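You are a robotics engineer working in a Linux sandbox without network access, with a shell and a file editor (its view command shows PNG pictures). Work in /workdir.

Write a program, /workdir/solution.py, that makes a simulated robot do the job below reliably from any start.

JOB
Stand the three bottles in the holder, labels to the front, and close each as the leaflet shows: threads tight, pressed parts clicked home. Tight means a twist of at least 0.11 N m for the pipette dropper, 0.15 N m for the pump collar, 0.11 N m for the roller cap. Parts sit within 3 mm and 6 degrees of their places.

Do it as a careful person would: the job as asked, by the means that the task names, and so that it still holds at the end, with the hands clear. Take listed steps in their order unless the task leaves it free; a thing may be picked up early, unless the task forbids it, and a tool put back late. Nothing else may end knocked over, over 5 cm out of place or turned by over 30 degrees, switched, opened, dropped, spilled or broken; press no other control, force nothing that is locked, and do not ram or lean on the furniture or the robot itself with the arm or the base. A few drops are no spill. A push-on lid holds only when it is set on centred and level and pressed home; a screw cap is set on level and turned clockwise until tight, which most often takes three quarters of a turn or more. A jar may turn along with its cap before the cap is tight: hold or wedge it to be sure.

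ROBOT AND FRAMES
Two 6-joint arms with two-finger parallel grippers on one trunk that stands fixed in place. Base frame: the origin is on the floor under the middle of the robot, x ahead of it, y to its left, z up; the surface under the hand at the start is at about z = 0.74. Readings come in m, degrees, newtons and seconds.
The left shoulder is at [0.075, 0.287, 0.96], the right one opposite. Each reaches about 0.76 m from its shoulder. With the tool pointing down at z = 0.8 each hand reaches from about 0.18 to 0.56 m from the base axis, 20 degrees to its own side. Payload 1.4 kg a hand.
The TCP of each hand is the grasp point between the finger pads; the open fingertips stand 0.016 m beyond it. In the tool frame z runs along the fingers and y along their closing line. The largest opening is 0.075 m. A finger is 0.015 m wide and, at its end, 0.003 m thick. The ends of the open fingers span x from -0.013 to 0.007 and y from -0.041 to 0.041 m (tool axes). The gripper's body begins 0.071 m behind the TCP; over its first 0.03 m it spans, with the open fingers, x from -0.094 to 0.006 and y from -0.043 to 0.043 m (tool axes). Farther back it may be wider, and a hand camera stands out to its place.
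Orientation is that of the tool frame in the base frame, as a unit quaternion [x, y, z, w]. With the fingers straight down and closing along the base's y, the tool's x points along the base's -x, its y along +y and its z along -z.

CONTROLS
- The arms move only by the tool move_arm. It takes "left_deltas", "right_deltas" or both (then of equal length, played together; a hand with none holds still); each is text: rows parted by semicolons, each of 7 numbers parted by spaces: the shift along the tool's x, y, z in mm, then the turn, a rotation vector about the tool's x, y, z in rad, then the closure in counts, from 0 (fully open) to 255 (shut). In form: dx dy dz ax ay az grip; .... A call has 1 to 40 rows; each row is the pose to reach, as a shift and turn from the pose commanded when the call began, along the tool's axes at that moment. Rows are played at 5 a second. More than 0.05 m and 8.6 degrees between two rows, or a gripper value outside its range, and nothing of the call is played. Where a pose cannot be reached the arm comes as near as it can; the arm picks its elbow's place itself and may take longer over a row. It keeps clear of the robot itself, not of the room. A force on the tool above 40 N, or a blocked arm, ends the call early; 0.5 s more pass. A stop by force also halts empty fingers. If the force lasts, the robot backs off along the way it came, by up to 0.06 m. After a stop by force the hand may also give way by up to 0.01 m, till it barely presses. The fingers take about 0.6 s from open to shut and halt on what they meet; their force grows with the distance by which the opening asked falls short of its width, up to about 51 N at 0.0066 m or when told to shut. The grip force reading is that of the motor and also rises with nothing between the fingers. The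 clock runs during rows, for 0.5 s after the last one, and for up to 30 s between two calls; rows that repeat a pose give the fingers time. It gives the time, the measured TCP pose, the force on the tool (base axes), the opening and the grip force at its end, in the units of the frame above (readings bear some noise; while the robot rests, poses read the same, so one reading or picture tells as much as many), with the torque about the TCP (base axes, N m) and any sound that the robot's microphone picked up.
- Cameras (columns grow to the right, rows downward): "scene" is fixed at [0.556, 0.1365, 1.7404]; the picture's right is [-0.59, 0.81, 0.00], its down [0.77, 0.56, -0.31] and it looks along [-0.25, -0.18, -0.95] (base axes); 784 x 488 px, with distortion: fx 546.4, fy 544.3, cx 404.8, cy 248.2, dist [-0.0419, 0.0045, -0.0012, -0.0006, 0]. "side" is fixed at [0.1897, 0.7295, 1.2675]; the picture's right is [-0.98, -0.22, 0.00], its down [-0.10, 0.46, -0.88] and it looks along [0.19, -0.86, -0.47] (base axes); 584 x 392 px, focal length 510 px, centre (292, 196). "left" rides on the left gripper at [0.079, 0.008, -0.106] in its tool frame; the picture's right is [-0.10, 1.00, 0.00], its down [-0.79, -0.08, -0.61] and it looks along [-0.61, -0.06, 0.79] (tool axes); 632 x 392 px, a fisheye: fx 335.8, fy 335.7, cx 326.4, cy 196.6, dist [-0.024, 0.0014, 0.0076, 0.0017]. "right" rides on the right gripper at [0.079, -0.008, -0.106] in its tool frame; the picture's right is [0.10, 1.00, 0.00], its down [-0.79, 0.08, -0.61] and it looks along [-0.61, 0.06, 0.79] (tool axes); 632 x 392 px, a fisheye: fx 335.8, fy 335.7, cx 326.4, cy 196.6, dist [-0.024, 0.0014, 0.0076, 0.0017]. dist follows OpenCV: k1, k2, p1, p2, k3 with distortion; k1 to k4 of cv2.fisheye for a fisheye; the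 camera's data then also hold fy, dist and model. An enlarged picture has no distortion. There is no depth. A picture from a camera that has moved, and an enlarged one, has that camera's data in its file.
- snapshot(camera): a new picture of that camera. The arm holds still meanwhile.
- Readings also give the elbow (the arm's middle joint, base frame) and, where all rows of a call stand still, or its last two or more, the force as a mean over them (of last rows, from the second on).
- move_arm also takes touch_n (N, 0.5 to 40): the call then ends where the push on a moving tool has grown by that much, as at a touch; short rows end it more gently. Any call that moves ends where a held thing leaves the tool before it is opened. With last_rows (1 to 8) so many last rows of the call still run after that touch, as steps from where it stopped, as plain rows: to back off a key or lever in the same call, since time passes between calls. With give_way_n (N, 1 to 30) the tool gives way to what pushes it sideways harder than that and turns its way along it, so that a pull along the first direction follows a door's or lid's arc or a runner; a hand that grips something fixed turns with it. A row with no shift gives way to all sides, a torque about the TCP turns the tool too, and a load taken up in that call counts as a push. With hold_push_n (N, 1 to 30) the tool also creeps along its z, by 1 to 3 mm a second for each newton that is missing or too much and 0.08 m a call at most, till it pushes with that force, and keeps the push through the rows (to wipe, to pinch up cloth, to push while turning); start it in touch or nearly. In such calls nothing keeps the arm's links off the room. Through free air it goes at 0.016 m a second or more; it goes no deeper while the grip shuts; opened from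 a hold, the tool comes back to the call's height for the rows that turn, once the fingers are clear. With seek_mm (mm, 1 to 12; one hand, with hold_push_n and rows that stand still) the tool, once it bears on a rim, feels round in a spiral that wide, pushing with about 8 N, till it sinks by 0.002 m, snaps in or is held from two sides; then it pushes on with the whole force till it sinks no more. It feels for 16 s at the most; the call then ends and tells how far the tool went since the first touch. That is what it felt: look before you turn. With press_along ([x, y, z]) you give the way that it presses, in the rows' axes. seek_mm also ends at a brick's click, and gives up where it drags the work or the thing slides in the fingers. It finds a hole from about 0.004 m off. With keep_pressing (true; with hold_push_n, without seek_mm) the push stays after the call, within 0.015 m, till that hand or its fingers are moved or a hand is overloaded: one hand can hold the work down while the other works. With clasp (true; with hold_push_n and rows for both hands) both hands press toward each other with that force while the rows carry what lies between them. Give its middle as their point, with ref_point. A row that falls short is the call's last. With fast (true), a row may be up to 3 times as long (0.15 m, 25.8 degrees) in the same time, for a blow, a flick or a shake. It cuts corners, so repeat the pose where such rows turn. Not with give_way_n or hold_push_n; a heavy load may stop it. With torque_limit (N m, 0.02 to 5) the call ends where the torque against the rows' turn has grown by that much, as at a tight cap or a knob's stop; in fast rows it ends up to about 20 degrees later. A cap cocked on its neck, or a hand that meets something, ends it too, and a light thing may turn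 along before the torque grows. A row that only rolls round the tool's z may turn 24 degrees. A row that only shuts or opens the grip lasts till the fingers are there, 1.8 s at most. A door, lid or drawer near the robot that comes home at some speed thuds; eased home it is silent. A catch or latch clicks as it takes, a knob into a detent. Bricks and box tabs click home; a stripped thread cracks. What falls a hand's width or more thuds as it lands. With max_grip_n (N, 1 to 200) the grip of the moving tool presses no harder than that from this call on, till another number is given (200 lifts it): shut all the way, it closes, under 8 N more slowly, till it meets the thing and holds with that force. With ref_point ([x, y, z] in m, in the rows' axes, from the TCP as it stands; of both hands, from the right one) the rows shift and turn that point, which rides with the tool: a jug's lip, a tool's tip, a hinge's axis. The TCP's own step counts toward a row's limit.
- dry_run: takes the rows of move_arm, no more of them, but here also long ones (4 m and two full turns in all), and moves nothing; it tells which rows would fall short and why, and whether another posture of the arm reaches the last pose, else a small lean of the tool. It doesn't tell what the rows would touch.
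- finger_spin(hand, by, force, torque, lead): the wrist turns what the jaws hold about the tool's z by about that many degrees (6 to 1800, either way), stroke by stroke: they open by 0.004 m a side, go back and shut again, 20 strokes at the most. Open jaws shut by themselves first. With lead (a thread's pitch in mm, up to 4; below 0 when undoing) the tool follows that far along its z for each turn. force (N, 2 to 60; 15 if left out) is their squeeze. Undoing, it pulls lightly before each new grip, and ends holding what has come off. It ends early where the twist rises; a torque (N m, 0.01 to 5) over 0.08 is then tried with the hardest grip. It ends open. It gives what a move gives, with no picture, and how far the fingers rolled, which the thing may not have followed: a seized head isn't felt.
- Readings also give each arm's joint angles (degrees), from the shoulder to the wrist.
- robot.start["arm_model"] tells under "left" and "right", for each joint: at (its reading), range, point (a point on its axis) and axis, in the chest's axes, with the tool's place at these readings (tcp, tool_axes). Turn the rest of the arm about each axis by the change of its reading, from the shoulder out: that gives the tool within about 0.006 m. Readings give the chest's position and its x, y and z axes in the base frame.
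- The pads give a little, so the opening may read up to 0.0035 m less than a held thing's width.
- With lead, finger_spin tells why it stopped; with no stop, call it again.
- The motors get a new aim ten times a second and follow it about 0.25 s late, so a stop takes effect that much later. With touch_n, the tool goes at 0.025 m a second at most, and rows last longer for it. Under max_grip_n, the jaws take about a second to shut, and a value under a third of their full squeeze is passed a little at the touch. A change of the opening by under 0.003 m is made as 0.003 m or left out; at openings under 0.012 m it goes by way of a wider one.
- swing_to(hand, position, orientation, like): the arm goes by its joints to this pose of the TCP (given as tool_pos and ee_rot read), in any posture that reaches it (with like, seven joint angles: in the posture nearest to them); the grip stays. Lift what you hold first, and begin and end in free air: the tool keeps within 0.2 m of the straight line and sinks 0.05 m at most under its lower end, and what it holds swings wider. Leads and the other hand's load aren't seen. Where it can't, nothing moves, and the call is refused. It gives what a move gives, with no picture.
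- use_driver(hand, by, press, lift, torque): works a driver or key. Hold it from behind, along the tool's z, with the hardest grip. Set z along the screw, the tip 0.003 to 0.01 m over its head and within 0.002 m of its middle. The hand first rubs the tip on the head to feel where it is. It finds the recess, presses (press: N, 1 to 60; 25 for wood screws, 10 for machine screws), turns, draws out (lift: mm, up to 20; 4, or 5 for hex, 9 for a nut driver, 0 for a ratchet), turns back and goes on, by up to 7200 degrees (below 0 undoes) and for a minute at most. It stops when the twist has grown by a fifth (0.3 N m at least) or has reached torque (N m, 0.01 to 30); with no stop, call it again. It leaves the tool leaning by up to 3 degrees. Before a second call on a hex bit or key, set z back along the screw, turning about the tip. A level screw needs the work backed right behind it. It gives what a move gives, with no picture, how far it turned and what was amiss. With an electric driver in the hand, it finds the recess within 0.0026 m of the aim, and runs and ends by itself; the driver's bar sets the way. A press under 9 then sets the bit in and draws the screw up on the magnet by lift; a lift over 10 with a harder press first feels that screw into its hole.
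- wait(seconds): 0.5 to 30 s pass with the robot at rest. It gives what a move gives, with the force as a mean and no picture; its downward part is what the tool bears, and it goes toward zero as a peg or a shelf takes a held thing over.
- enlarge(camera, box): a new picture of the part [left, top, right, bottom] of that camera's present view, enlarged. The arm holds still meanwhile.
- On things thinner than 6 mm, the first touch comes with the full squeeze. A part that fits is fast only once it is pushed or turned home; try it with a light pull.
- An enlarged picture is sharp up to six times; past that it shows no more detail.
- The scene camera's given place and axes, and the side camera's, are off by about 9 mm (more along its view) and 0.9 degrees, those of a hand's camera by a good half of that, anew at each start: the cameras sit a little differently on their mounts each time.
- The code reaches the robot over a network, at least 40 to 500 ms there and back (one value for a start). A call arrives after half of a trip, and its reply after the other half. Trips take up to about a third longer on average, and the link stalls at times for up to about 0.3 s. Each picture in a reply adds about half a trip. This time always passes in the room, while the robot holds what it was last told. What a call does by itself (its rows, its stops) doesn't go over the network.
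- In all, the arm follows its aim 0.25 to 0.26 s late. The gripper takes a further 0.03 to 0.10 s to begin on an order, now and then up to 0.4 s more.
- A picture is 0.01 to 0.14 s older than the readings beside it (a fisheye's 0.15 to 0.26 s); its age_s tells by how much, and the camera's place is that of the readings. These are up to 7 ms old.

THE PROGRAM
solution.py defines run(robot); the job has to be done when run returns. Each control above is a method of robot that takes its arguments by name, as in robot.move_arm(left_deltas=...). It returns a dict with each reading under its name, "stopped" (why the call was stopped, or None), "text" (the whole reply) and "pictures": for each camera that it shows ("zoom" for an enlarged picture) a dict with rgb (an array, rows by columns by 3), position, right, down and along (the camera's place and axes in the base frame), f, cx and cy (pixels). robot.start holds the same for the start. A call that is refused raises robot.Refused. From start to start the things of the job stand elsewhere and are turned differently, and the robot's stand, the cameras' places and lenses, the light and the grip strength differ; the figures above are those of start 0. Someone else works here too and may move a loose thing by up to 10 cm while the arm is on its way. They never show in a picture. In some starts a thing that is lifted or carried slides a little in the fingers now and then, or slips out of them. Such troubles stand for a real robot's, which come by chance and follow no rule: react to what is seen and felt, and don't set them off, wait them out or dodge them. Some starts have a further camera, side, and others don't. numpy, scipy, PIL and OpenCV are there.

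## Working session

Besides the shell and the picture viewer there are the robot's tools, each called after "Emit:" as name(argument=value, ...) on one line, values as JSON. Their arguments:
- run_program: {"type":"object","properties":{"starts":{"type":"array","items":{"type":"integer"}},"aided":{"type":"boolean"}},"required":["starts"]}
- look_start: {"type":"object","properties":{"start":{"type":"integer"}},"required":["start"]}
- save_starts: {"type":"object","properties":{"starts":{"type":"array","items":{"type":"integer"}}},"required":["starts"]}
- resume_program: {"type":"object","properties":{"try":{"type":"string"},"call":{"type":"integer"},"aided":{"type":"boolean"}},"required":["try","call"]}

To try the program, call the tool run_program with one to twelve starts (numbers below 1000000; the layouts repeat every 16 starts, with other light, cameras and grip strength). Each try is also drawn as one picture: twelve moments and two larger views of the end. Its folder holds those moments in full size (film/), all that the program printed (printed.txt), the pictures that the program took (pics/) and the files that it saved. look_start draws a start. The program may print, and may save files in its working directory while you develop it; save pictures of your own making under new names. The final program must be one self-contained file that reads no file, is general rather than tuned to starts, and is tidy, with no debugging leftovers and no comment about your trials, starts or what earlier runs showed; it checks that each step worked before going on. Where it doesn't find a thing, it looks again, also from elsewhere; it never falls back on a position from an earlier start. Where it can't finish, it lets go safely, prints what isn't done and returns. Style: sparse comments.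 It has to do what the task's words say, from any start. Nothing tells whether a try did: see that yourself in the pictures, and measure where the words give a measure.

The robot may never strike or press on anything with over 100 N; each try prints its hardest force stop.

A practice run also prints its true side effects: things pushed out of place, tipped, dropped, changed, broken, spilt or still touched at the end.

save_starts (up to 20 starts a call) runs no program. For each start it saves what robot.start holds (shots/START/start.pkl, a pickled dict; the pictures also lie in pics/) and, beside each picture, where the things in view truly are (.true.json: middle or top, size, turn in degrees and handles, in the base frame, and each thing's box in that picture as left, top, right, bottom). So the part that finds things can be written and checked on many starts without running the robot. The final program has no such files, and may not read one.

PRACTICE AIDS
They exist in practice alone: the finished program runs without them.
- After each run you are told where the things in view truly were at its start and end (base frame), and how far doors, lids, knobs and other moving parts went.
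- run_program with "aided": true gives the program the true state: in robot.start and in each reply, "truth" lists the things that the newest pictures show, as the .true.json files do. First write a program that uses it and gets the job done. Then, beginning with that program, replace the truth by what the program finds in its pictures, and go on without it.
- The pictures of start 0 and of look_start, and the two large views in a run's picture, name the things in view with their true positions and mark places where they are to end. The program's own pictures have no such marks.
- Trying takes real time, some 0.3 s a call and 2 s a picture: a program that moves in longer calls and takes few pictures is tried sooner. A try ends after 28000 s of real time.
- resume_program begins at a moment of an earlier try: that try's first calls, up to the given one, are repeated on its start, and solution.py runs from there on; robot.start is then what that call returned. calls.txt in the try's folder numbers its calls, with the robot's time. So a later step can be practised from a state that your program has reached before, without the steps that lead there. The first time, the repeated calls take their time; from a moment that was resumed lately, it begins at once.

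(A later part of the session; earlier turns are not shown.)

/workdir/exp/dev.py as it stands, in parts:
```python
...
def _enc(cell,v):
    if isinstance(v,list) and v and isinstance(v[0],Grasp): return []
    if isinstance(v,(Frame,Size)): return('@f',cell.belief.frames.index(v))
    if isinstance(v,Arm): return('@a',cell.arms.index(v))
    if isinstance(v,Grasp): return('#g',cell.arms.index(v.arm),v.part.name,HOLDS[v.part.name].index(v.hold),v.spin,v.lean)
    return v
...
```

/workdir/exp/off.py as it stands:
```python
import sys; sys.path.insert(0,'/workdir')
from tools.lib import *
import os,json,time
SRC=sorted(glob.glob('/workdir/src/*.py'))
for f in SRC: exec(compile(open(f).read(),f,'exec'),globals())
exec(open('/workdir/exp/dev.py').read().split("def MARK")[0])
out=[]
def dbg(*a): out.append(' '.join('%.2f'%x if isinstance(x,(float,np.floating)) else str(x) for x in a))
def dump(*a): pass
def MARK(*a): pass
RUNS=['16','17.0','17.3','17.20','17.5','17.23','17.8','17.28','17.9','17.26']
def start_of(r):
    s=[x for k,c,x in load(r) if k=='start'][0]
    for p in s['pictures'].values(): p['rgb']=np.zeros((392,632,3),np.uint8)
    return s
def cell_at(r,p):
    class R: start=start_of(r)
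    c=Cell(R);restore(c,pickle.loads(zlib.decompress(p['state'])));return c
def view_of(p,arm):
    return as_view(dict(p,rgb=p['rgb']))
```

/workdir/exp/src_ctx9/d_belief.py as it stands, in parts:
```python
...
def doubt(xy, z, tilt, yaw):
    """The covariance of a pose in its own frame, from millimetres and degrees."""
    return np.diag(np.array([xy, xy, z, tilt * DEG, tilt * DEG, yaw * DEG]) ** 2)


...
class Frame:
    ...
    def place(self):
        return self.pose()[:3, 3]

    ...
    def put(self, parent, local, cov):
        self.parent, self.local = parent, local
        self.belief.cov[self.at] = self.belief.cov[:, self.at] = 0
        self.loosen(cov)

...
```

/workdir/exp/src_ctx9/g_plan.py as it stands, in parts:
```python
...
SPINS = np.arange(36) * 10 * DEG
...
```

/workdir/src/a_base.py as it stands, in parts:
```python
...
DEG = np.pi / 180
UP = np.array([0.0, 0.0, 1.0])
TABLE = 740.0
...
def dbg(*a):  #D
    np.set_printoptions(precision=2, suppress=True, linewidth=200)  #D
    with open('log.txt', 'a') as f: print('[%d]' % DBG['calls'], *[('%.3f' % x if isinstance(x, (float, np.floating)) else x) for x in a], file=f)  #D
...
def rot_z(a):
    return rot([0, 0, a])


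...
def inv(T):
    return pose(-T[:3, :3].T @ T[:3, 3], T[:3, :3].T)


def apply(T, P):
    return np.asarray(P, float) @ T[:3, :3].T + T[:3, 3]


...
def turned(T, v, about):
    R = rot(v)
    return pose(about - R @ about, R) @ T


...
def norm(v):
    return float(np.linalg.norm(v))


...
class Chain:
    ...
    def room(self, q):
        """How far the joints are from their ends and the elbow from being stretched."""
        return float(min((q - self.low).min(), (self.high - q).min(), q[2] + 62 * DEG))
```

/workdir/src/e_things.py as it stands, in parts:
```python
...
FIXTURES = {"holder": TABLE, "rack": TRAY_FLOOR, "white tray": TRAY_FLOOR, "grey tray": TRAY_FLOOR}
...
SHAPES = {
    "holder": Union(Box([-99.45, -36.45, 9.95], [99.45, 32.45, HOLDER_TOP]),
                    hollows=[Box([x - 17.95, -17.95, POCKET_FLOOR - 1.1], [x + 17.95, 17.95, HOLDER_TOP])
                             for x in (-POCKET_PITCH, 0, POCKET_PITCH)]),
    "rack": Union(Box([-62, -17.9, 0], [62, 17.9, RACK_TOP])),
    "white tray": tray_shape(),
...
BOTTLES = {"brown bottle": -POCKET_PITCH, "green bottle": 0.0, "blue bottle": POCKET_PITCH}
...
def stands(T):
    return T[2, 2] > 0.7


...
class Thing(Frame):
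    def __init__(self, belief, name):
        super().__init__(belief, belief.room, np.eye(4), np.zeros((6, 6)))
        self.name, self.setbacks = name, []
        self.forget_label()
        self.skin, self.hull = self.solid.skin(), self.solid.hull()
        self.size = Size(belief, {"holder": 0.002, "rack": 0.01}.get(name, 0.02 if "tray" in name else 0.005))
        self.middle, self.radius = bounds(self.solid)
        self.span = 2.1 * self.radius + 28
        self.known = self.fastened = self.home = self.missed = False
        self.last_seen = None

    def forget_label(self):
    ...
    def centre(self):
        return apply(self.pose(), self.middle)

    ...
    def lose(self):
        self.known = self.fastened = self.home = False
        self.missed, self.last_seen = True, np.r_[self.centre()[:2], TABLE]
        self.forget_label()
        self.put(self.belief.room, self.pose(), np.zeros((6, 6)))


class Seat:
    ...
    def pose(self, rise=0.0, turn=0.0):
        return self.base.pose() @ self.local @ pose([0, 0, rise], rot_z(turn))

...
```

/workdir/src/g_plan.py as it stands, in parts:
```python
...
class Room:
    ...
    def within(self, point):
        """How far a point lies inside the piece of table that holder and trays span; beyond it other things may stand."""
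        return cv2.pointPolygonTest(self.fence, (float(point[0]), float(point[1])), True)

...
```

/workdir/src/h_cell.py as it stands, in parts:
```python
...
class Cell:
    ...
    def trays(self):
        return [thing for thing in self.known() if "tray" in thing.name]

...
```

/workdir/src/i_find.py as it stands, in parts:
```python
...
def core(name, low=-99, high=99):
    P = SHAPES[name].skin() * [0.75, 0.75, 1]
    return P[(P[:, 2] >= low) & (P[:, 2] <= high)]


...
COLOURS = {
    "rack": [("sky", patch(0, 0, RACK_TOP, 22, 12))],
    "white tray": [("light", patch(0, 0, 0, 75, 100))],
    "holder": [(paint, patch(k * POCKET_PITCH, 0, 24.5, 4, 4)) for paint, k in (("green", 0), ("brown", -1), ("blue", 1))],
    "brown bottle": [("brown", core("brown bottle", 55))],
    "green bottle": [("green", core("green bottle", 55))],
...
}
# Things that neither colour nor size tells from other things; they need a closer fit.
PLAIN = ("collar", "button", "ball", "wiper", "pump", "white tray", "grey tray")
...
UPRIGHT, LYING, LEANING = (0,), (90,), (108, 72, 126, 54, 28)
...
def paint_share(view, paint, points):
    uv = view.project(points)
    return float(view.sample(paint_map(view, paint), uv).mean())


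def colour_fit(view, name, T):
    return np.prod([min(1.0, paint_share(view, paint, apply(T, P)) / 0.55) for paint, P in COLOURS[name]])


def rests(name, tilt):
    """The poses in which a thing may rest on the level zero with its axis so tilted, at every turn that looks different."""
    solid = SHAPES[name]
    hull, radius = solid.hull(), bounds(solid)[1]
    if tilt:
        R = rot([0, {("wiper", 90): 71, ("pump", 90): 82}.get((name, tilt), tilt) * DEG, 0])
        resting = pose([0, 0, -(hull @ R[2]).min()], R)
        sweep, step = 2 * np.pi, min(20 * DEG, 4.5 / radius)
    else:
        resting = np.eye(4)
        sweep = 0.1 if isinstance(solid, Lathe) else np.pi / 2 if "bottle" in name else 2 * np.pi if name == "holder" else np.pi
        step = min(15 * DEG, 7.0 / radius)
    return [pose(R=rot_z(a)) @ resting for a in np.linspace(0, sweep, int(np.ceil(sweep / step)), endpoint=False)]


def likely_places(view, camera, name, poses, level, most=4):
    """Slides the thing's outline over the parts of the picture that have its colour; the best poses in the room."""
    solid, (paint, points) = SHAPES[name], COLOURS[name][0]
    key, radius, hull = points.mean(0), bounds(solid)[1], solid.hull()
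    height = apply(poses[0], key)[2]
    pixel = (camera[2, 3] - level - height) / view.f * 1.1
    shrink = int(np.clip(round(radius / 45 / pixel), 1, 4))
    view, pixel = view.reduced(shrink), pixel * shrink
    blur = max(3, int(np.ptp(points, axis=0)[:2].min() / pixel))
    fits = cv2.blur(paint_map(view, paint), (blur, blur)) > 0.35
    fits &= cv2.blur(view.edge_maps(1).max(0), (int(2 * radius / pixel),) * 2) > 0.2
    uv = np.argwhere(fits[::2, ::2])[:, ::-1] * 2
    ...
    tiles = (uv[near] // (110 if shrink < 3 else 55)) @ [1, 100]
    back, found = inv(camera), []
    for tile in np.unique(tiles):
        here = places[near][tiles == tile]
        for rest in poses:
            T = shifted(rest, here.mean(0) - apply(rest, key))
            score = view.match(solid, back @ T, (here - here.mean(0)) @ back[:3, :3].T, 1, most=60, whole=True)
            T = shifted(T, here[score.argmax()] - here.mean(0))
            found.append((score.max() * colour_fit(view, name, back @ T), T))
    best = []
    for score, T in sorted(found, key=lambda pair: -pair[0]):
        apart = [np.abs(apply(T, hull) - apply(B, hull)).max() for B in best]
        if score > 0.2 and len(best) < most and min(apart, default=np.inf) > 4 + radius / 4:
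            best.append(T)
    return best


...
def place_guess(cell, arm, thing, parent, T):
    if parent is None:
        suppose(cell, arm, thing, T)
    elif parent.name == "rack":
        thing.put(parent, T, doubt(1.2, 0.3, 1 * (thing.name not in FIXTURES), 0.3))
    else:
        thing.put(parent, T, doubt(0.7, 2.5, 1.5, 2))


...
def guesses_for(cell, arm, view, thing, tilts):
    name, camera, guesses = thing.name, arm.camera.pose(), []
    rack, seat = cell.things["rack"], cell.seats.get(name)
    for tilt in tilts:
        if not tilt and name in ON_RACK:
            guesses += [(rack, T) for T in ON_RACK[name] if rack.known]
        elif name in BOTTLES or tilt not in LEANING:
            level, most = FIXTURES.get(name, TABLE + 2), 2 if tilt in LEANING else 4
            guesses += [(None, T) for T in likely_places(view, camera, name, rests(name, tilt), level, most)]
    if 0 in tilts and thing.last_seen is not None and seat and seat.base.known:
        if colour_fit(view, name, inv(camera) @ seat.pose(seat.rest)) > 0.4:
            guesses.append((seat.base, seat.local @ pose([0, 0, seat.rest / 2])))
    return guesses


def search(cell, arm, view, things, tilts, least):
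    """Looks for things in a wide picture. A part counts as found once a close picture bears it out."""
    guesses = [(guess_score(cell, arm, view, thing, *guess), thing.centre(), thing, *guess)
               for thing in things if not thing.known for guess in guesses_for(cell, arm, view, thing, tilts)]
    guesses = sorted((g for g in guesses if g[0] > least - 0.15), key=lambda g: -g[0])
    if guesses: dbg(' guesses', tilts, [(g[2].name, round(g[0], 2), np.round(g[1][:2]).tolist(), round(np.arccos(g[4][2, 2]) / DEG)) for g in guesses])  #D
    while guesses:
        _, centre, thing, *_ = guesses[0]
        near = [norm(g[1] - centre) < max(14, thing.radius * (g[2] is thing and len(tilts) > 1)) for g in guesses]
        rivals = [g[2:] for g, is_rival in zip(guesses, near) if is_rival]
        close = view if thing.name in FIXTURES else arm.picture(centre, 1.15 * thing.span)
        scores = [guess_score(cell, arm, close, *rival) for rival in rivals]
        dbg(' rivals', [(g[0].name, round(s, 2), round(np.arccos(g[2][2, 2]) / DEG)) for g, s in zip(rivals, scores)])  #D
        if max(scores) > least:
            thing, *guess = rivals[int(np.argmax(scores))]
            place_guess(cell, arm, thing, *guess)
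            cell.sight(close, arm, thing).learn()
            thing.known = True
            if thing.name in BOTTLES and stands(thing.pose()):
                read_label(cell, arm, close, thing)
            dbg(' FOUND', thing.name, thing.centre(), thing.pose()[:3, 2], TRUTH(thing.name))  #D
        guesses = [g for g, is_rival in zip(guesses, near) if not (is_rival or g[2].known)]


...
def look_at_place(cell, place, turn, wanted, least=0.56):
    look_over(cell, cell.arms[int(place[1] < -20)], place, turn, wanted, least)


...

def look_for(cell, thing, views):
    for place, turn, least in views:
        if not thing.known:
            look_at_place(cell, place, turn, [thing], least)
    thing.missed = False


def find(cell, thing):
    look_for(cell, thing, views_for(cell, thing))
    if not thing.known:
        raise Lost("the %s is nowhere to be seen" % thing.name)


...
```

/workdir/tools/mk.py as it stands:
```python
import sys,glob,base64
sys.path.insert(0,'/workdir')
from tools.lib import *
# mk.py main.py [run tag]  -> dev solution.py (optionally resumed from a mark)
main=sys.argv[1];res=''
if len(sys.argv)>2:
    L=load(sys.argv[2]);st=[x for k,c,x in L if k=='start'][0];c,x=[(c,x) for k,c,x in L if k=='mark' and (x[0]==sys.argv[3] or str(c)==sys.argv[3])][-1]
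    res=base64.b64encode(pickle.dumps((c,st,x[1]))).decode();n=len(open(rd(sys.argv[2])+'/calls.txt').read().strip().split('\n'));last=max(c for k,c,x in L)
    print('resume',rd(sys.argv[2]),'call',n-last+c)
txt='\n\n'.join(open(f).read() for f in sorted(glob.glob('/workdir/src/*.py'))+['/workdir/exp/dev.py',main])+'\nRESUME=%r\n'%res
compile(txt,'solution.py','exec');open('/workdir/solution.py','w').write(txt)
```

View /workdir/v/a.jpg

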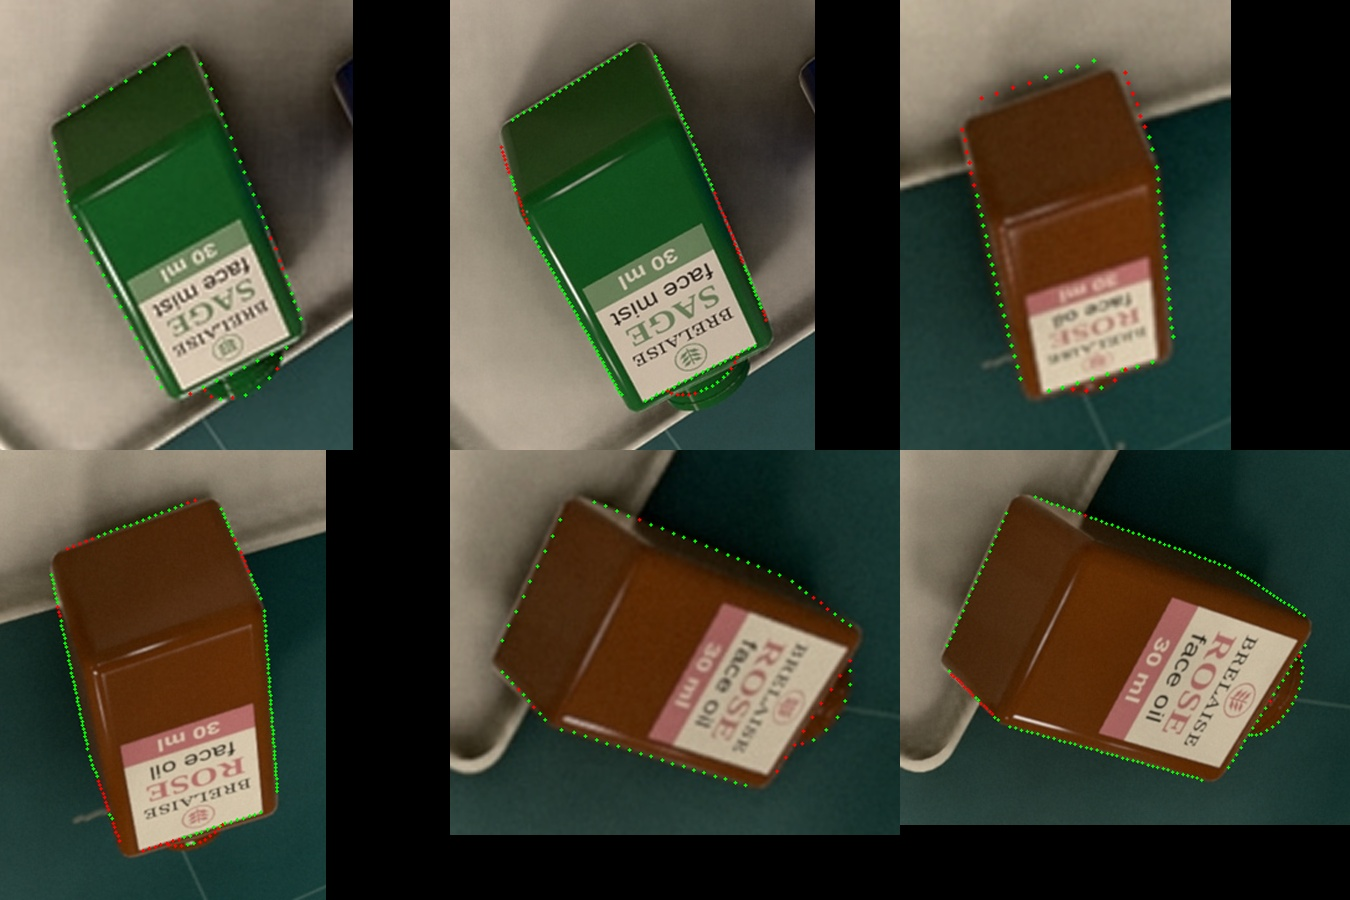

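```bash
cd /workdir && cat > /tmp/e.py <<'E'
import sys; sys.path.insert(0,'/workdir')
from tools.ed import *
F='src/i_find.py'
sub(F,'''# Things that neither''','''FALLEN_COLOURS = {name: [(name.split()[0], core(name, high=24))] for name in BOTTLES}
# Things that neither''')
cut(F,'def colour_fit','def rests','''def colour_fit(view, colours, T):
    return np.prod([min(1.0, paint_share(view, paint, apply(T, P)) / 0.55) for paint, P in colours])


''')
sub(F,'''def likely_places(view, camera, name, poses, level, most=4):''','''def likely_places(view, camera, name, tilt, most):''')
sub(F,'''    solid, (paint, points) = SHAPES[name], COLOURS[name][0]
''','''    colours = FALLEN_COLOURS[name] if name in BOTTLES and tilt > 45 else COLOURS[name]
    solid, (paint, points), poses, level = SHAPES[name], colours[0], rests(name, tilt), FIXTURES.get(name, TABLE + 2)
''')
sub(F,'colour_fit(view, name, back @ T)','colour_fit(view, colours, back @ T)')
cut(F,'''            level, most = FIXTURES.get''','def search','''            guesses += [(None, T) for T in likely_places(view, camera, name, tilt, 2 if tilt in LEANING else 4)]
    if thing.last_seen is not None and seat.base.known:
        if colour_fit(view, COLOURS[name], inv(camera) @ seat.pose(seat.rest)) > 0.4:
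            cocked = [turned(pose(seat.entry * UP), 14 * DEG * rot_z(a)[0], seat.lip * UP) for a in SPINS[::6]]
            guesses += [(seat.base, seat.local @ T) for T in [pose(seat.rest / 2 * UP), *cocked * (seat.entry < 30)]]
    return guesses


def confirmed(cell, arm, thing):
    """Away from the work, a part has to show at one place from two sides: it may be a picture on the leaflet."""
    before, thing.glimpse = thing.glimpse, (thing.centre(), arm.camera.place())
    moved, shift = [norm(a - b) for a, b in zip(before or thing.glimpse, thing.glimpse)]
    return (moved < 16 and shift > 80) or len(cell.trays()) < 2 or cell.room().within(thing.centre()) > -10


''')
sub(F,'''        thing.put(parent, T, doubt(0.7, 2.5, 1.5, 2))
''','''        thing.put(parent, T, doubt(0.7, 2.5, 1.5, 2) if T[2, 2] == 1 else doubt(2, 3, 5, 2))
''')
sub(F,'''            thing.known = True
''','''            thing.known = thing.name in FIXTURES or confirmed(cell, arm, thing)
''')
sub(F,'''dbg(' FOUND', thing.name,''','''dbg(' FOUND' if thing.known else ' GLIMPSED', thing.name,''')
sub(F,'''        if not thing.known:
            look_at_place(cell, place, turn, [thing], least)
    thing.missed = False
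''','''        thing.glimpse = None
        if not thing.known:
            look_at_place(cell, place, turn, [thing], least)
        if thing.glimpse and not thing.known:
            look_at_place(cell, np.r_[thing.glimpse[0][:2], TABLE], turn + (0.9 if turn <= 0 else -0.9), [thing], least)
    thing.missed = False
''')
sub('src/e_things.py','        self.last_seen = None\n','        self.last_seen = self.glimpse = None\n')
E
python3 /tmp/e.py; grep -n "lose()" src/*.py | cut -c1-140;  python3 exp/lostchk.py 33.2:27,43,47,49,64,68,71 33.8:25,28,29,48 33.15 33.1 33.3 33.4 32.52 32.55 | cut -c1-260
```

```text
src/i_find.py:267:                thing.lose()
src/i_find.py:350:                    bottle.lose()
src/j_hands.py:7:            part.lose()
src/k_job.py:69:            part.lose()
src/k_job.py:144:        part.lose()
33.2 27 ['brown bottle'] 23s  [' FOUND brown bottle [552.95  34.13 781.36] [-0.01  0.01  1.  ] <brown  [545  38 744 818] y-96 t0>']
33.2 43 ['green bottle'] 36s  [' FOUND green bottle [537.15  73.43 759.9 ] [ 0.9  -0.12 -0.41] <green  [525  82 744 778] y-96 t90>']
33.2 47 ['green bottle'] 11s  [' FOUND green bottle [529.94  77.1  755.79] [ 0.99 -0.12 -0.01] <green  [525  82 744 778] y-96 t90>']
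33.2 49 ['green bottle'] 21s  [' FOUND green bottle [526.08  86.29 760.24] [ 1.   -0.08 -0.  ] <green  [525  82 744 778] y-96 t90>']
33.2 64 ['green bottle'] 23s nozoom [' FOUND green bottle [477.58  76.8  773.34] [-0.05 -0.75 -0.66] <green  [475  79 738 812] y176 t129>', ' FOUND blue bottle [472.26 122.14 758.67] [-1.    0.09 -0.02] <blue b [467 126 744 778] y-94 t90>']
33.2 68 ['green bottle'] 20s  [' FOUND green bottle [475.51  73.73 772.35] [-0.09 -0.76 -0.64] <green  [475  79 738 812] y176 t129>', ' FOUND blue bottle [481.62 120.68 758.6 ] [ 1.   -0.09 -0.02] <blue b [467 126 744 778] y-94 t90>']
33.2 71 ['green bottle'] 35s  [' FOUND green bottle [478.43  81.08 775.69] [-0.03 -0.72 -0.69] <green  [475  79 738 812] y176 t129>', ' FOUND blue bottle [469.19 126.84 760.9 ] [-1.    0.05  0.02] <blue b [467 126 744 778] y-94 t90>']
33.8 25 ['brown bottle'] 35s  [' FOUND brown bottle [554.16 173.11 763.13] [ 0.95 -0.16 -0.25] <brown  [550 170 737 789] y-100 t104>']
33.8 28 ['brown bottle'] 4s nozoom [' FOUND brown bottle [552.72 172.75 762.66] [ 0.95 -0.15 -0.28] <brown  [550 170 737 789] y-100 t104>']
33.8 29 ['brown bottle'] 23s  [' FOUND brown bottle [552.17 175.45 763.97] [ 0.96 -0.15 -0.25] <brown  [550 170 737 789] y-100 t104>']
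33.8 48 ['brown bottle'] 34s  [' FOUND brown bottle [553.97 172.6  767.3 ] [ 0.95 -0.16 -0.25] <brown  [550 170 737 789] y-100 t104>']
33.15 28 ['brown bottle'] 7s  [' FOUND brown bottle [575.92  99.31 763.22] [ 0.95 -0.3   0.  ] <brown  [570 113 740 774] y162 t90>']
33.15 59 ['green bottle'] 6s  [' FOUND green bottle [539.01 314.8  781.43] [ 0. -0.  1.] <green  [527 329 744 818] y-96 t0>']
33.15 75 ['blue bottle'] 14s nozoom [' FOUND blue bottle [583.46 206.09 766.53] [ 1.    0.09 -0.03] <blue b [578 223 744 785] y98 t90>']
33.15 80 ['blue bottle'] 18s  [' FOUND blue bottle [550.98 270.55 766.08] [ 0.95 -0.32 -0.01] <blue b [541 285 744 778] y46 t90>']
33.1 22 ['brown bottle'] 20s  [' FOUND brown bottle [474.04 116.53 762.26] [-0.02  1.    0.01] <brown  [469 121 744 778] y-179 t90>']
33.1 37 ['brown bottle'] 11s  [' FOUND brown bottle [447.54 134.74 781.82] [ 0. -0.  1.] <brown  [440 140 744 818] y140 t0>']
33.1 57 ['green bottle'] 8s  [' FOUND green bottle [475.91 204.53 781.47] [-0. -0.  1.] <green  [476 202 744 818] y-117 t0>']
33.1 74 ['blue bottle'] 8s  [' FOUND blue bottle [535.69 167.56 781.42] [0. 0. 1.] <blue b [533 167 744 818] y-121 t0>']
33.3 25 ['brown bottle'] 16s  [' FOUND brown bottle [618.85  88.42 760.98] [0.25 0.97 0.01] <brown  [605  99 744 778] y44 t90>']
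33.3 31 ['green bottle'] 16s  [' FOUND green bottle [541.91  40.53 766.25] [-0.34 -0.93  0.16] <green  [527  53 744 788] y-88 t83>']
33.3 35 ['green bottle'] 14s  [' FOUND green bottle [542.01  42.22 764.04] [-0.31 -0.94  0.12] <green  [527  53 744 788] y-88 t83>']
33.3 58 ['blue bottle'] 20s  [' FOUND blue bottle [642.   147.65 781.37] [0. 0. 1.] <blue b [623 160 744 818] y-88 t0>']
33.4 23 ['brown bottle'] 13s  [' FOUND brown bottle [604.    16.78 781.36] [-0. -0.  1.] <brown  [595  25 744 818] y-126 t0>']
33.4 45 ['green bottle'] 22s  [' FOUND green bottle [520.79 139.99 762.72] [-0.89  0.45 -0.  ] <green  [514 147 744 778] y-125 t90>']
33.4 51 ['blue bottle'] 21s  [' FOUND blue bottle [563.13  79.06 760.33] [-0.91  0.41 -0.06] <blue b [549  88 744 778] y-114 t90>']
32.52 29 ['brown bottle'] 20s  [' FOUND brown bottle [ 519.48 -270.66  755.23] [ 1.    0.05 -0.  ] <brown  [ 519 -261  740  774] y4 t90>']
32.55 144 ['collar'] 4s nozoom [' FOUND collar [ 462.94 -117.86  835.47] [0.04 0.36 0.93] <collar [ 463 -109  821  848] y-35 t21>']
32.55 145 ['collar'] 4s nozoom [' FOUND collar [ 466.52 -119.19  834.82] [0.06 0.35 0.94] <collar [ 463 -109  821  848] y-35 t21>']
32.55 146 ['collar'] 4s nozoom [' FOUND collar [ 462.76 -117.54  835.77] [0.05 0.35 0.94] <collar [ 463 -109  821  848] y-35 t21>']
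32.55 147 ['collar'] 5s  [' FOUND collar [ 466.11 -120.65  836.21] [0.04 0.35 0.94] <collar [ 463 -109  821  848] y-35 t21>']
32.55 151 ['collar'] 4s nozoom [' FOUND collar [ 463.8  -118.3   834.82] [0.05 0.35 0.93] <collar [ 463 -109  821  848] y-35 t21>']
32.55 152 ['collar'] 4s  <collar [ 463 -109  821  848] y-35 t21>
32.55 156 ['collar'] 4s  <collar [ 463 -109  821  848] y-35 t21>
```

```bash
cd /workdir && cat > /tmp/e.py <<'E'
import sys; sys.path.insert(0,'/workdir')
from tools.ed import *
F='src/i_find.py'
cut(F,'def confirmed','def search','''def confirmed(cell, arm, thing):
    """A part that has fallen over or is away from the work has to show alike from two sides: one view may mistake
    its ends, or take a picture on the leaflet for it."""
    centre, axis, eye = thing.centre(), thing.pose()[:3, 2], arm.camera.place()
    twice = any(norm(centre - c) < 18 and axis @ a > 0.9 and norm(eye - e) > 80 for c, a, e in thing.glimpses)
    thing.glimpses.append((centre, axis, eye))
    fallen = thing.last_seen is not None and not stands(thing.pose())
    return twice or not (fallen or (len(cell.trays()) == 2 and cell.room().within(centre) < -10))


''')
cut(F,'def look_for(','def find(','''def look_for(cell, thing, views):
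    for place, turn, least in views:
        before = len(thing.glimpses)
        if not thing.known:
            look_at_place(cell, place, turn, [thing], least)
        for other in (0.7, -0.7, 0) if len(thing.glimpses) > before else ():
            if not thing.known and abs(other - turn) > 0.4:
                look_at_place(cell, np.r_[thing.glimpses[-1][0][:2], TABLE], other, [thing], least)
    thing.missed = False


''')
sub('src/e_things.py','        self.last_seen = self.glimpse = None\n','        self.last_seen, self.glimpses = None, []\n')
sub('src/e_things.py','self.missed, self.last_seen = True, np.r_[self.centre()[:2], TABLE]','self.missed, self.last_seen, self.glimpses = True, np.r_[self.centre()[:2], TABLE], []')
E
python3 /tmp/e.py; cat exp/planchk.py; cat exp/fallchk.py
```

```text
exec(open('/workdir/exp/off.py').read())
DROP={3:(-.71,.70,0),8:(-.89,.46,0),12:(.42,-.9,0),15:(.54,-.81,-.22)}
def fake(st):
    class R: start=pickle.load(open(f'/workdir/shots/{st}/start.pkl','rb'))
    c=Cell(R);DBG['truth']={}
    for s in (st,st+16,st+32):
      for f in glob.glob(f'/workdir/shots/{s}/pics/*.true.json'):
        j=json.load(open(f))
        for t in (j if isinstance(j,list) else j['things']):
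            if t['name'] in NAMES: DBG['truth'].setdefault(NAMES[t['name']],t)
    from_truth(c);th=c.things;g=th['grey tray'];g.known=True;g.local=th['rack'].local@pose([0,-72,0]);th['pump'].attach(th['rack'])
    if st in DROP:
        z=unit(DROP[st]);x=unit(np.cross(UP,z));th['dropper'].local=pose(np.array(DBG['truth']['dropper']['centre'])*1000,np.c_[x,np.cross(z,x),z])@pose([0,0,-49.5])
    if st==15: th['wiper'].local=pose([476,-166,751],rot_z(-161*DEG)@rot([0,71*DEG,0]))@pose([0,0,-6.6])
    return c
def f(l): return l[5:].replace('None','').replace('array','').replace('np.float64','')
for st in map(int,sys.argv[2:]):
    c=fake(st);th=c.things;print('--',st,[n for n in th if not th[n].known]);t0=time.time();line=[]
    for n in(*BOTTLES,*CLOSURES):
        p=th[n];seat=c.seats[n]
        for leg in range(5*(p.known and(sys.argv[1]=='all' or n in sys.argv[1]))):
            out.clear()
            try: g,spot=plan_leg(c,p)
            except Failed as e: line.append('FAIL '+str(e));break
            cost=[float(l.split(g.part.name)[1].split()[0]) for l in out if l.startswith('PLAN '+g.part.name)][0 if g.part is p else -1]
            line.append('%s:%s%d%s/%.0f%s'%(g.part.name[:5],g.arm.side[0],round(g.lean/DEG),'h%d s%d'%(g.hold.height,g.spin/DEG) if g.hold.side else 'N'*(g.hold.cost>0),cost,'>' if spot is not None else''))
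            if spot is None: break
            g.part.put(c.belief.room,spot,np.zeros((6,6)))
        p.put(seat.base,seat.local,np.zeros((6,6)));p.known=True
        if n in SCREWED and sys.argv[1]=='all': g,sw=plan_strokes(c,p,np.pi);line.append('(%s%d %d)'%(g.arm.side[0],round(g.lean/DEG),round(sw/DEG)))
    print('  ',' '.join(line),'%.0fs'%(time.time()-t0),flush=True)
exec(open('/workdir/exp/planchk.py').read().split('def f(l)')[0])
N=int(sys.argv[1])
for st in map(int,sys.argv[2:]):
    rng=np.random.default_rng(st);line=[];t0=time.time()
    for k in range(N):
        c=fake(st);th=c.things;names=list(BOTTLES);j=rng.integers(2);n=names[j];p=th[n]
        for m in names[:j]: th[m].put(c.holder,c.seats[m].local,np.zeros((6,6)))
        home=p.centre() if rng.random()<0.8 else th['grey tray'].place()
        tree=cKDTree(c.room(p).points)
        for _ in range(999):
            xy=home[:2]+rng.normal(0,40,2);R=rot_z(rng.random()*7)@rot([0,np.pi/2,0]);z=TRAY_FLOOR if c.in_tray(np.r_[xy,0]) else TABLE
            T=pose([*xy,z+17.14],R)@pose([0,0,-35])
            if tree.query(apply(T,p.skin))[0].min()>4 and not p.solid.inside(apply(inv(T),tree.data)).any() and not c.holder.solid.inside(apply(inv(c.holder.pose())@T,p.skin)).any(): break
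        p.put(c.belief.room,T,np.zeros((6,6)));s=''
        for leg in range(6):
            out.clear()
            try: g,spot=plan_leg(c,p)
            except Failed as e: s+='FAIL('+' '.join(out[0].split()[-3::2])+')';break
            cost=[float(l.split(g.part.name)[1].split()[0]) for l in out if l.startswith('PLAN '+g.part.name)][0 if g.part is p else -1]
            s+='%s%s%d/%.0f%s'%(g.part.name[:3]+':' if g.part is not p else'',g.arm.side[0],round(g.lean/DEG),cost,'' if spot is None else('^' if stands(spot) else '>')+'t'*(not c.in_tray(spot[:3,3]))+'~'*int(0.7<spot[2,2]<.999))
            if spot is None or(g.part is p and stands(spot)): break
            g.part.put(c.belief.room,spot,np.zeros((6,6)))
        line.append(s)
    print(st,'  '.join(line),'%.0fs'%((time.time()-t0)/N),flush=True)
```

```bash
cd /workdir && sed 's#/workdir/src/#/workdir/exp/src_ctx9/#' exp/off.py > /tmp/off_old.py && sed 's#/workdir/exp/off.py#/tmp/off_old.py#' exp/planchk.py > /tmp/planchk_old.py && (python3 /tmp/planchk_old.py all 0 3 8 12 15 > /tmp/old.txt 2>&1 &) ; python3 exp/planchk.py all 0 3 8 12 15 > /tmp/new.txt 2>&1; sleep 5; echo OLD; cat /tmp/old.txt; echo NEW; cat /tmp/new.txt
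```

```text
OLD
-- 0 []
   brown:l22/0 green:l22/0 blue :l22/1 dropp:r15h62 s180/10> wiper:r22/1 dropp:r28h62 s180/3 (r8 180) pump:r8/1 colla:r22/1 (r15 180) butto:r8/1 cover:l22/1 ball:r22/1 cap:r22/1 (r15 180) 14s
-- 3 []
   brown:l40/3 green:l34/2 blue :l28/1 wiper:r28/2 dropp:r22h84 s180/8 (r28 80) pump:r28/2 colla:r22/1 (r15 160) butto:r15/1 cover:l34/2 ball:r22/1 cap:r28/1 (r15 180) 6s
-- 8 []
   brown:l15/0 green:l15/0 blue :l15/0 wiper:r22/1 dropp:l40h84 s180/8 (l8 180) pump:r15/1 colla:r22/1 (l8 160) butto:r8/0 cover:l15/0 ball:r22/1 cap:l15/0 (r15 180) 8s
-- 12 []
   brown:l22/3 green:l15/1 blue :l22/6> blue :l28/1 wiper:r22/1 dropp:r-9h84 s0/12 (l8 180) pump:r34/4 colla:r28/3 (l22 140) butto:r28/2 cover:l22/0 ball:r40/5 cap:l28/2 (l28 70) 7s
NEW
-- 0 []
   brown:l22/0 green:l22/0 blue :l22/1 dropp:r8h62 s0/6> wiper:r22/1 dropp:r8h62 s0/0 (r8 180) pump:r8/1 colla:r22/1 (r15 180) butto:r8/1 cover:l8/0 ball:r22/1 cap:l8/0 (r15 180) 12s
-- 3 []
   brown:l40/3 green:l34/2 blue :l28/1 wiper:r22/1 dropp:r22h84 s180/6 (r28 80) pump:r28/2 colla:r22/1 (r15 160) butto:r8/0 cover:l15/0 ball:r22/1 cap:l15/0 (r15 180) 3s
-- 8 []
   brown:l15/0 green:l15/0 blue :l15/0 wiper:r22/1 dropp:l40h84 s180/7 (l8 180) pump:r8/1 colla:r22/1 (l8 160) butto:r8/0 cover:l15/0 ball:r22/1 cap:l8/0 (r15 180) 5s
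-- 12 []
   brown:l22/3 green:l15/1 blue :l22/6> blue :l28/1 wiper:r22/1 dropp:r28h62 s0/8 (l8 180) pump:r22/1 colla:r22/1 (l22 140) butto:r8/0 cover:l15/0 ball:r8/1 cap:l8/0 (l28 70) 5s
-- 15 []
   brown:l22/1 green:l28/1 blue :l34/7> blue :r28/1 dropp:r40h62 s0/40> wiper:r34h12 s180/7 dropp:r8h62 s0/0 (l8 180) pump:r15/1 colla:r22/1 (l22 90) butto:r8/0 cover:l15/0 ball:r22/1 cap:l8/0 (r28 80) 13s
```

```bash
cd /workdir && sed -i 's/p.put(seat.base,seat.local,np.zeros((6,6)));p.known=True/p.put(seat.base,seat.local,np.zeros((6,6)));p.known=p.home=True/' exp/planchk.py && sed -i 's/for m in names\[:j\]: th\[m\].put(c.holder,c.seats\[m\].local,np.zeros((6,6)))/for m in names[:j]: th[m].put(c.holder,c.seats[m].local,np.zeros((6,6)));th[m].home=True/' exp/fallchk.py; tail -2 /tmp/old.txt; (python3 exp/fallchk.py 6 1 3 4 8 11 > /tmp/fall.txt 2>&1 &); python3 exp/planchk.py all 0 3 5 7 8 12 15; sleep 60; cat /tmp/fall.txt
```

```text
-- 15 []
   brown:l22/1 green:l28/1 blue :l34/7> blue :r28/1 dropp:r15h62 s180/43> wiper:r22h12 s180/6 dropp:l34h62 s180/4 (l8 180) pump:r34/3 colla:r28/2 (l22 90) butto:r28/2 cover:l28/1 ball:r28/2 cap:l34/2 (r28 80) 12s
-- 0 []
   brown:l22/0 green:l22/0 blue :l22/1 dropp:r15h62 s180/10> wiper:r22/1 dropp:r28h62 s180/3 (r8 180) pump:r8/1 colla:r22/1 (r15 180) butto:r8/1 cover:l22/1 ball:r22/1 cap:r22/1 (r15 180) 18s
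-- 3 []
   brown:l40/3 green:l34/2 blue :l28/1 wiper:r28/2 dropp:r22h84 s180/8 (r28 80) pump:r28/2 colla:r22/1 (r15 160) butto:r15/1 cover:l34/2 ball:r22/1 cap:r28/1 (r15 180) 7s
-- 5 []
   brown:r40/4 green:r40/5 blue :l8/6> blue :r28/1 wiper:r22/1 dropp:r-9h84 s0/8 (r8 180) pump:r8/1 colla:r22/1 (r8 180) butto:r8/0 cover:r22/1 ball:r22/1 cap:r15/0 (r8 180) 20s
-- 7 []
   brown:l28/2 green:l28/2 blue :l15/5> blue :r22/1 wiper:r22/1 dropp:r-17h62 s0/4 (r8 180) pump:r15/1 colla:r22/1 (r8 160) butto:r8/0 cover:r22/1 ball:r22/1 cap:r15/0 (r15 170) 11s
-- 8 []
   brown:l15/0 green:l15/0 blue :l15/0 wiper:r22/1 dropp:l40h84 s180/8 (l8 180) pump:r15/1 colla:r22/1 (l8 160) butto:r8/0 cover:l15/0 ball:r22/1 cap:l15/0 (r15 180) 10s
-- 12 []
   brown:l22/3 green:l15/1 blue :l22/6> blue :l28/1 wiper:r22/1 dropp:r-9h84 s0/12 (l8 180) pump:r34/4 colla:r28/3 (l22 140) butto:r28/2 cover:l22/0 ball:r40/5 cap:l28/2 (l28 70) 8s
-- 15 []
   brown:l22/1 green:l28/1 blue :l34/7> blue :r28/1 wiper:l-30h12 s0/16 dropp:r-9h62 s180/14> dropp:r-24h62 s0/5 (l8 180) pump:r34/3 colla:r28/2 (l22 90) butto:r28/2 cover:l28/1 ball:r28/2 cap:l34/2 (r28 80) 30s
1 r8/10>r40/4^  l34/11>r34/4^~  cap:l0/8^l8/8>l40/3^  l22/11>r34/3^~  l22/10>r34/3^~  r40/3^ 10s
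3 l34/16>tr28/5^~  l40/60^~  r34/12^~  r34/21>r40/4^  l40/16>tr28/5^~  r40/3^ 6s
4 l22/19>tr40/4^  r28/11^~  l28/14>tr34/4^~  l40/19>tr40/4^  l-17/19>tr34/4^~  l40/4^ 7s
```

```bash
cd /workdir && sed -i "s/return('#g',cell.arms.index(v.arm),v.part.name,HOLDS\[v.part.name\].index(v.hold),v.spin,v.lean)/return('#g',cell.arms.index(v.arm),v.part.name,HOLDS[v.part.name].index(v.hold),v.spin,v.lean)/" exp/dev.py && python3 tools/mk.py exp/drop.py && cat /tmp/fall.txt | tail -2
```

```text
3 l34/16>tr28/5^~  l40/60^~  r34/12^~  r34/21>r40/4^  l40/16>tr28/5^~  r40/3^ 6s
4 l22/19>tr40/4^  r28/11^~  l28/14>tr34/4^~  l40/19>tr40/4^  l-17/19>tr34/4^~  l40/4^ 7s
```

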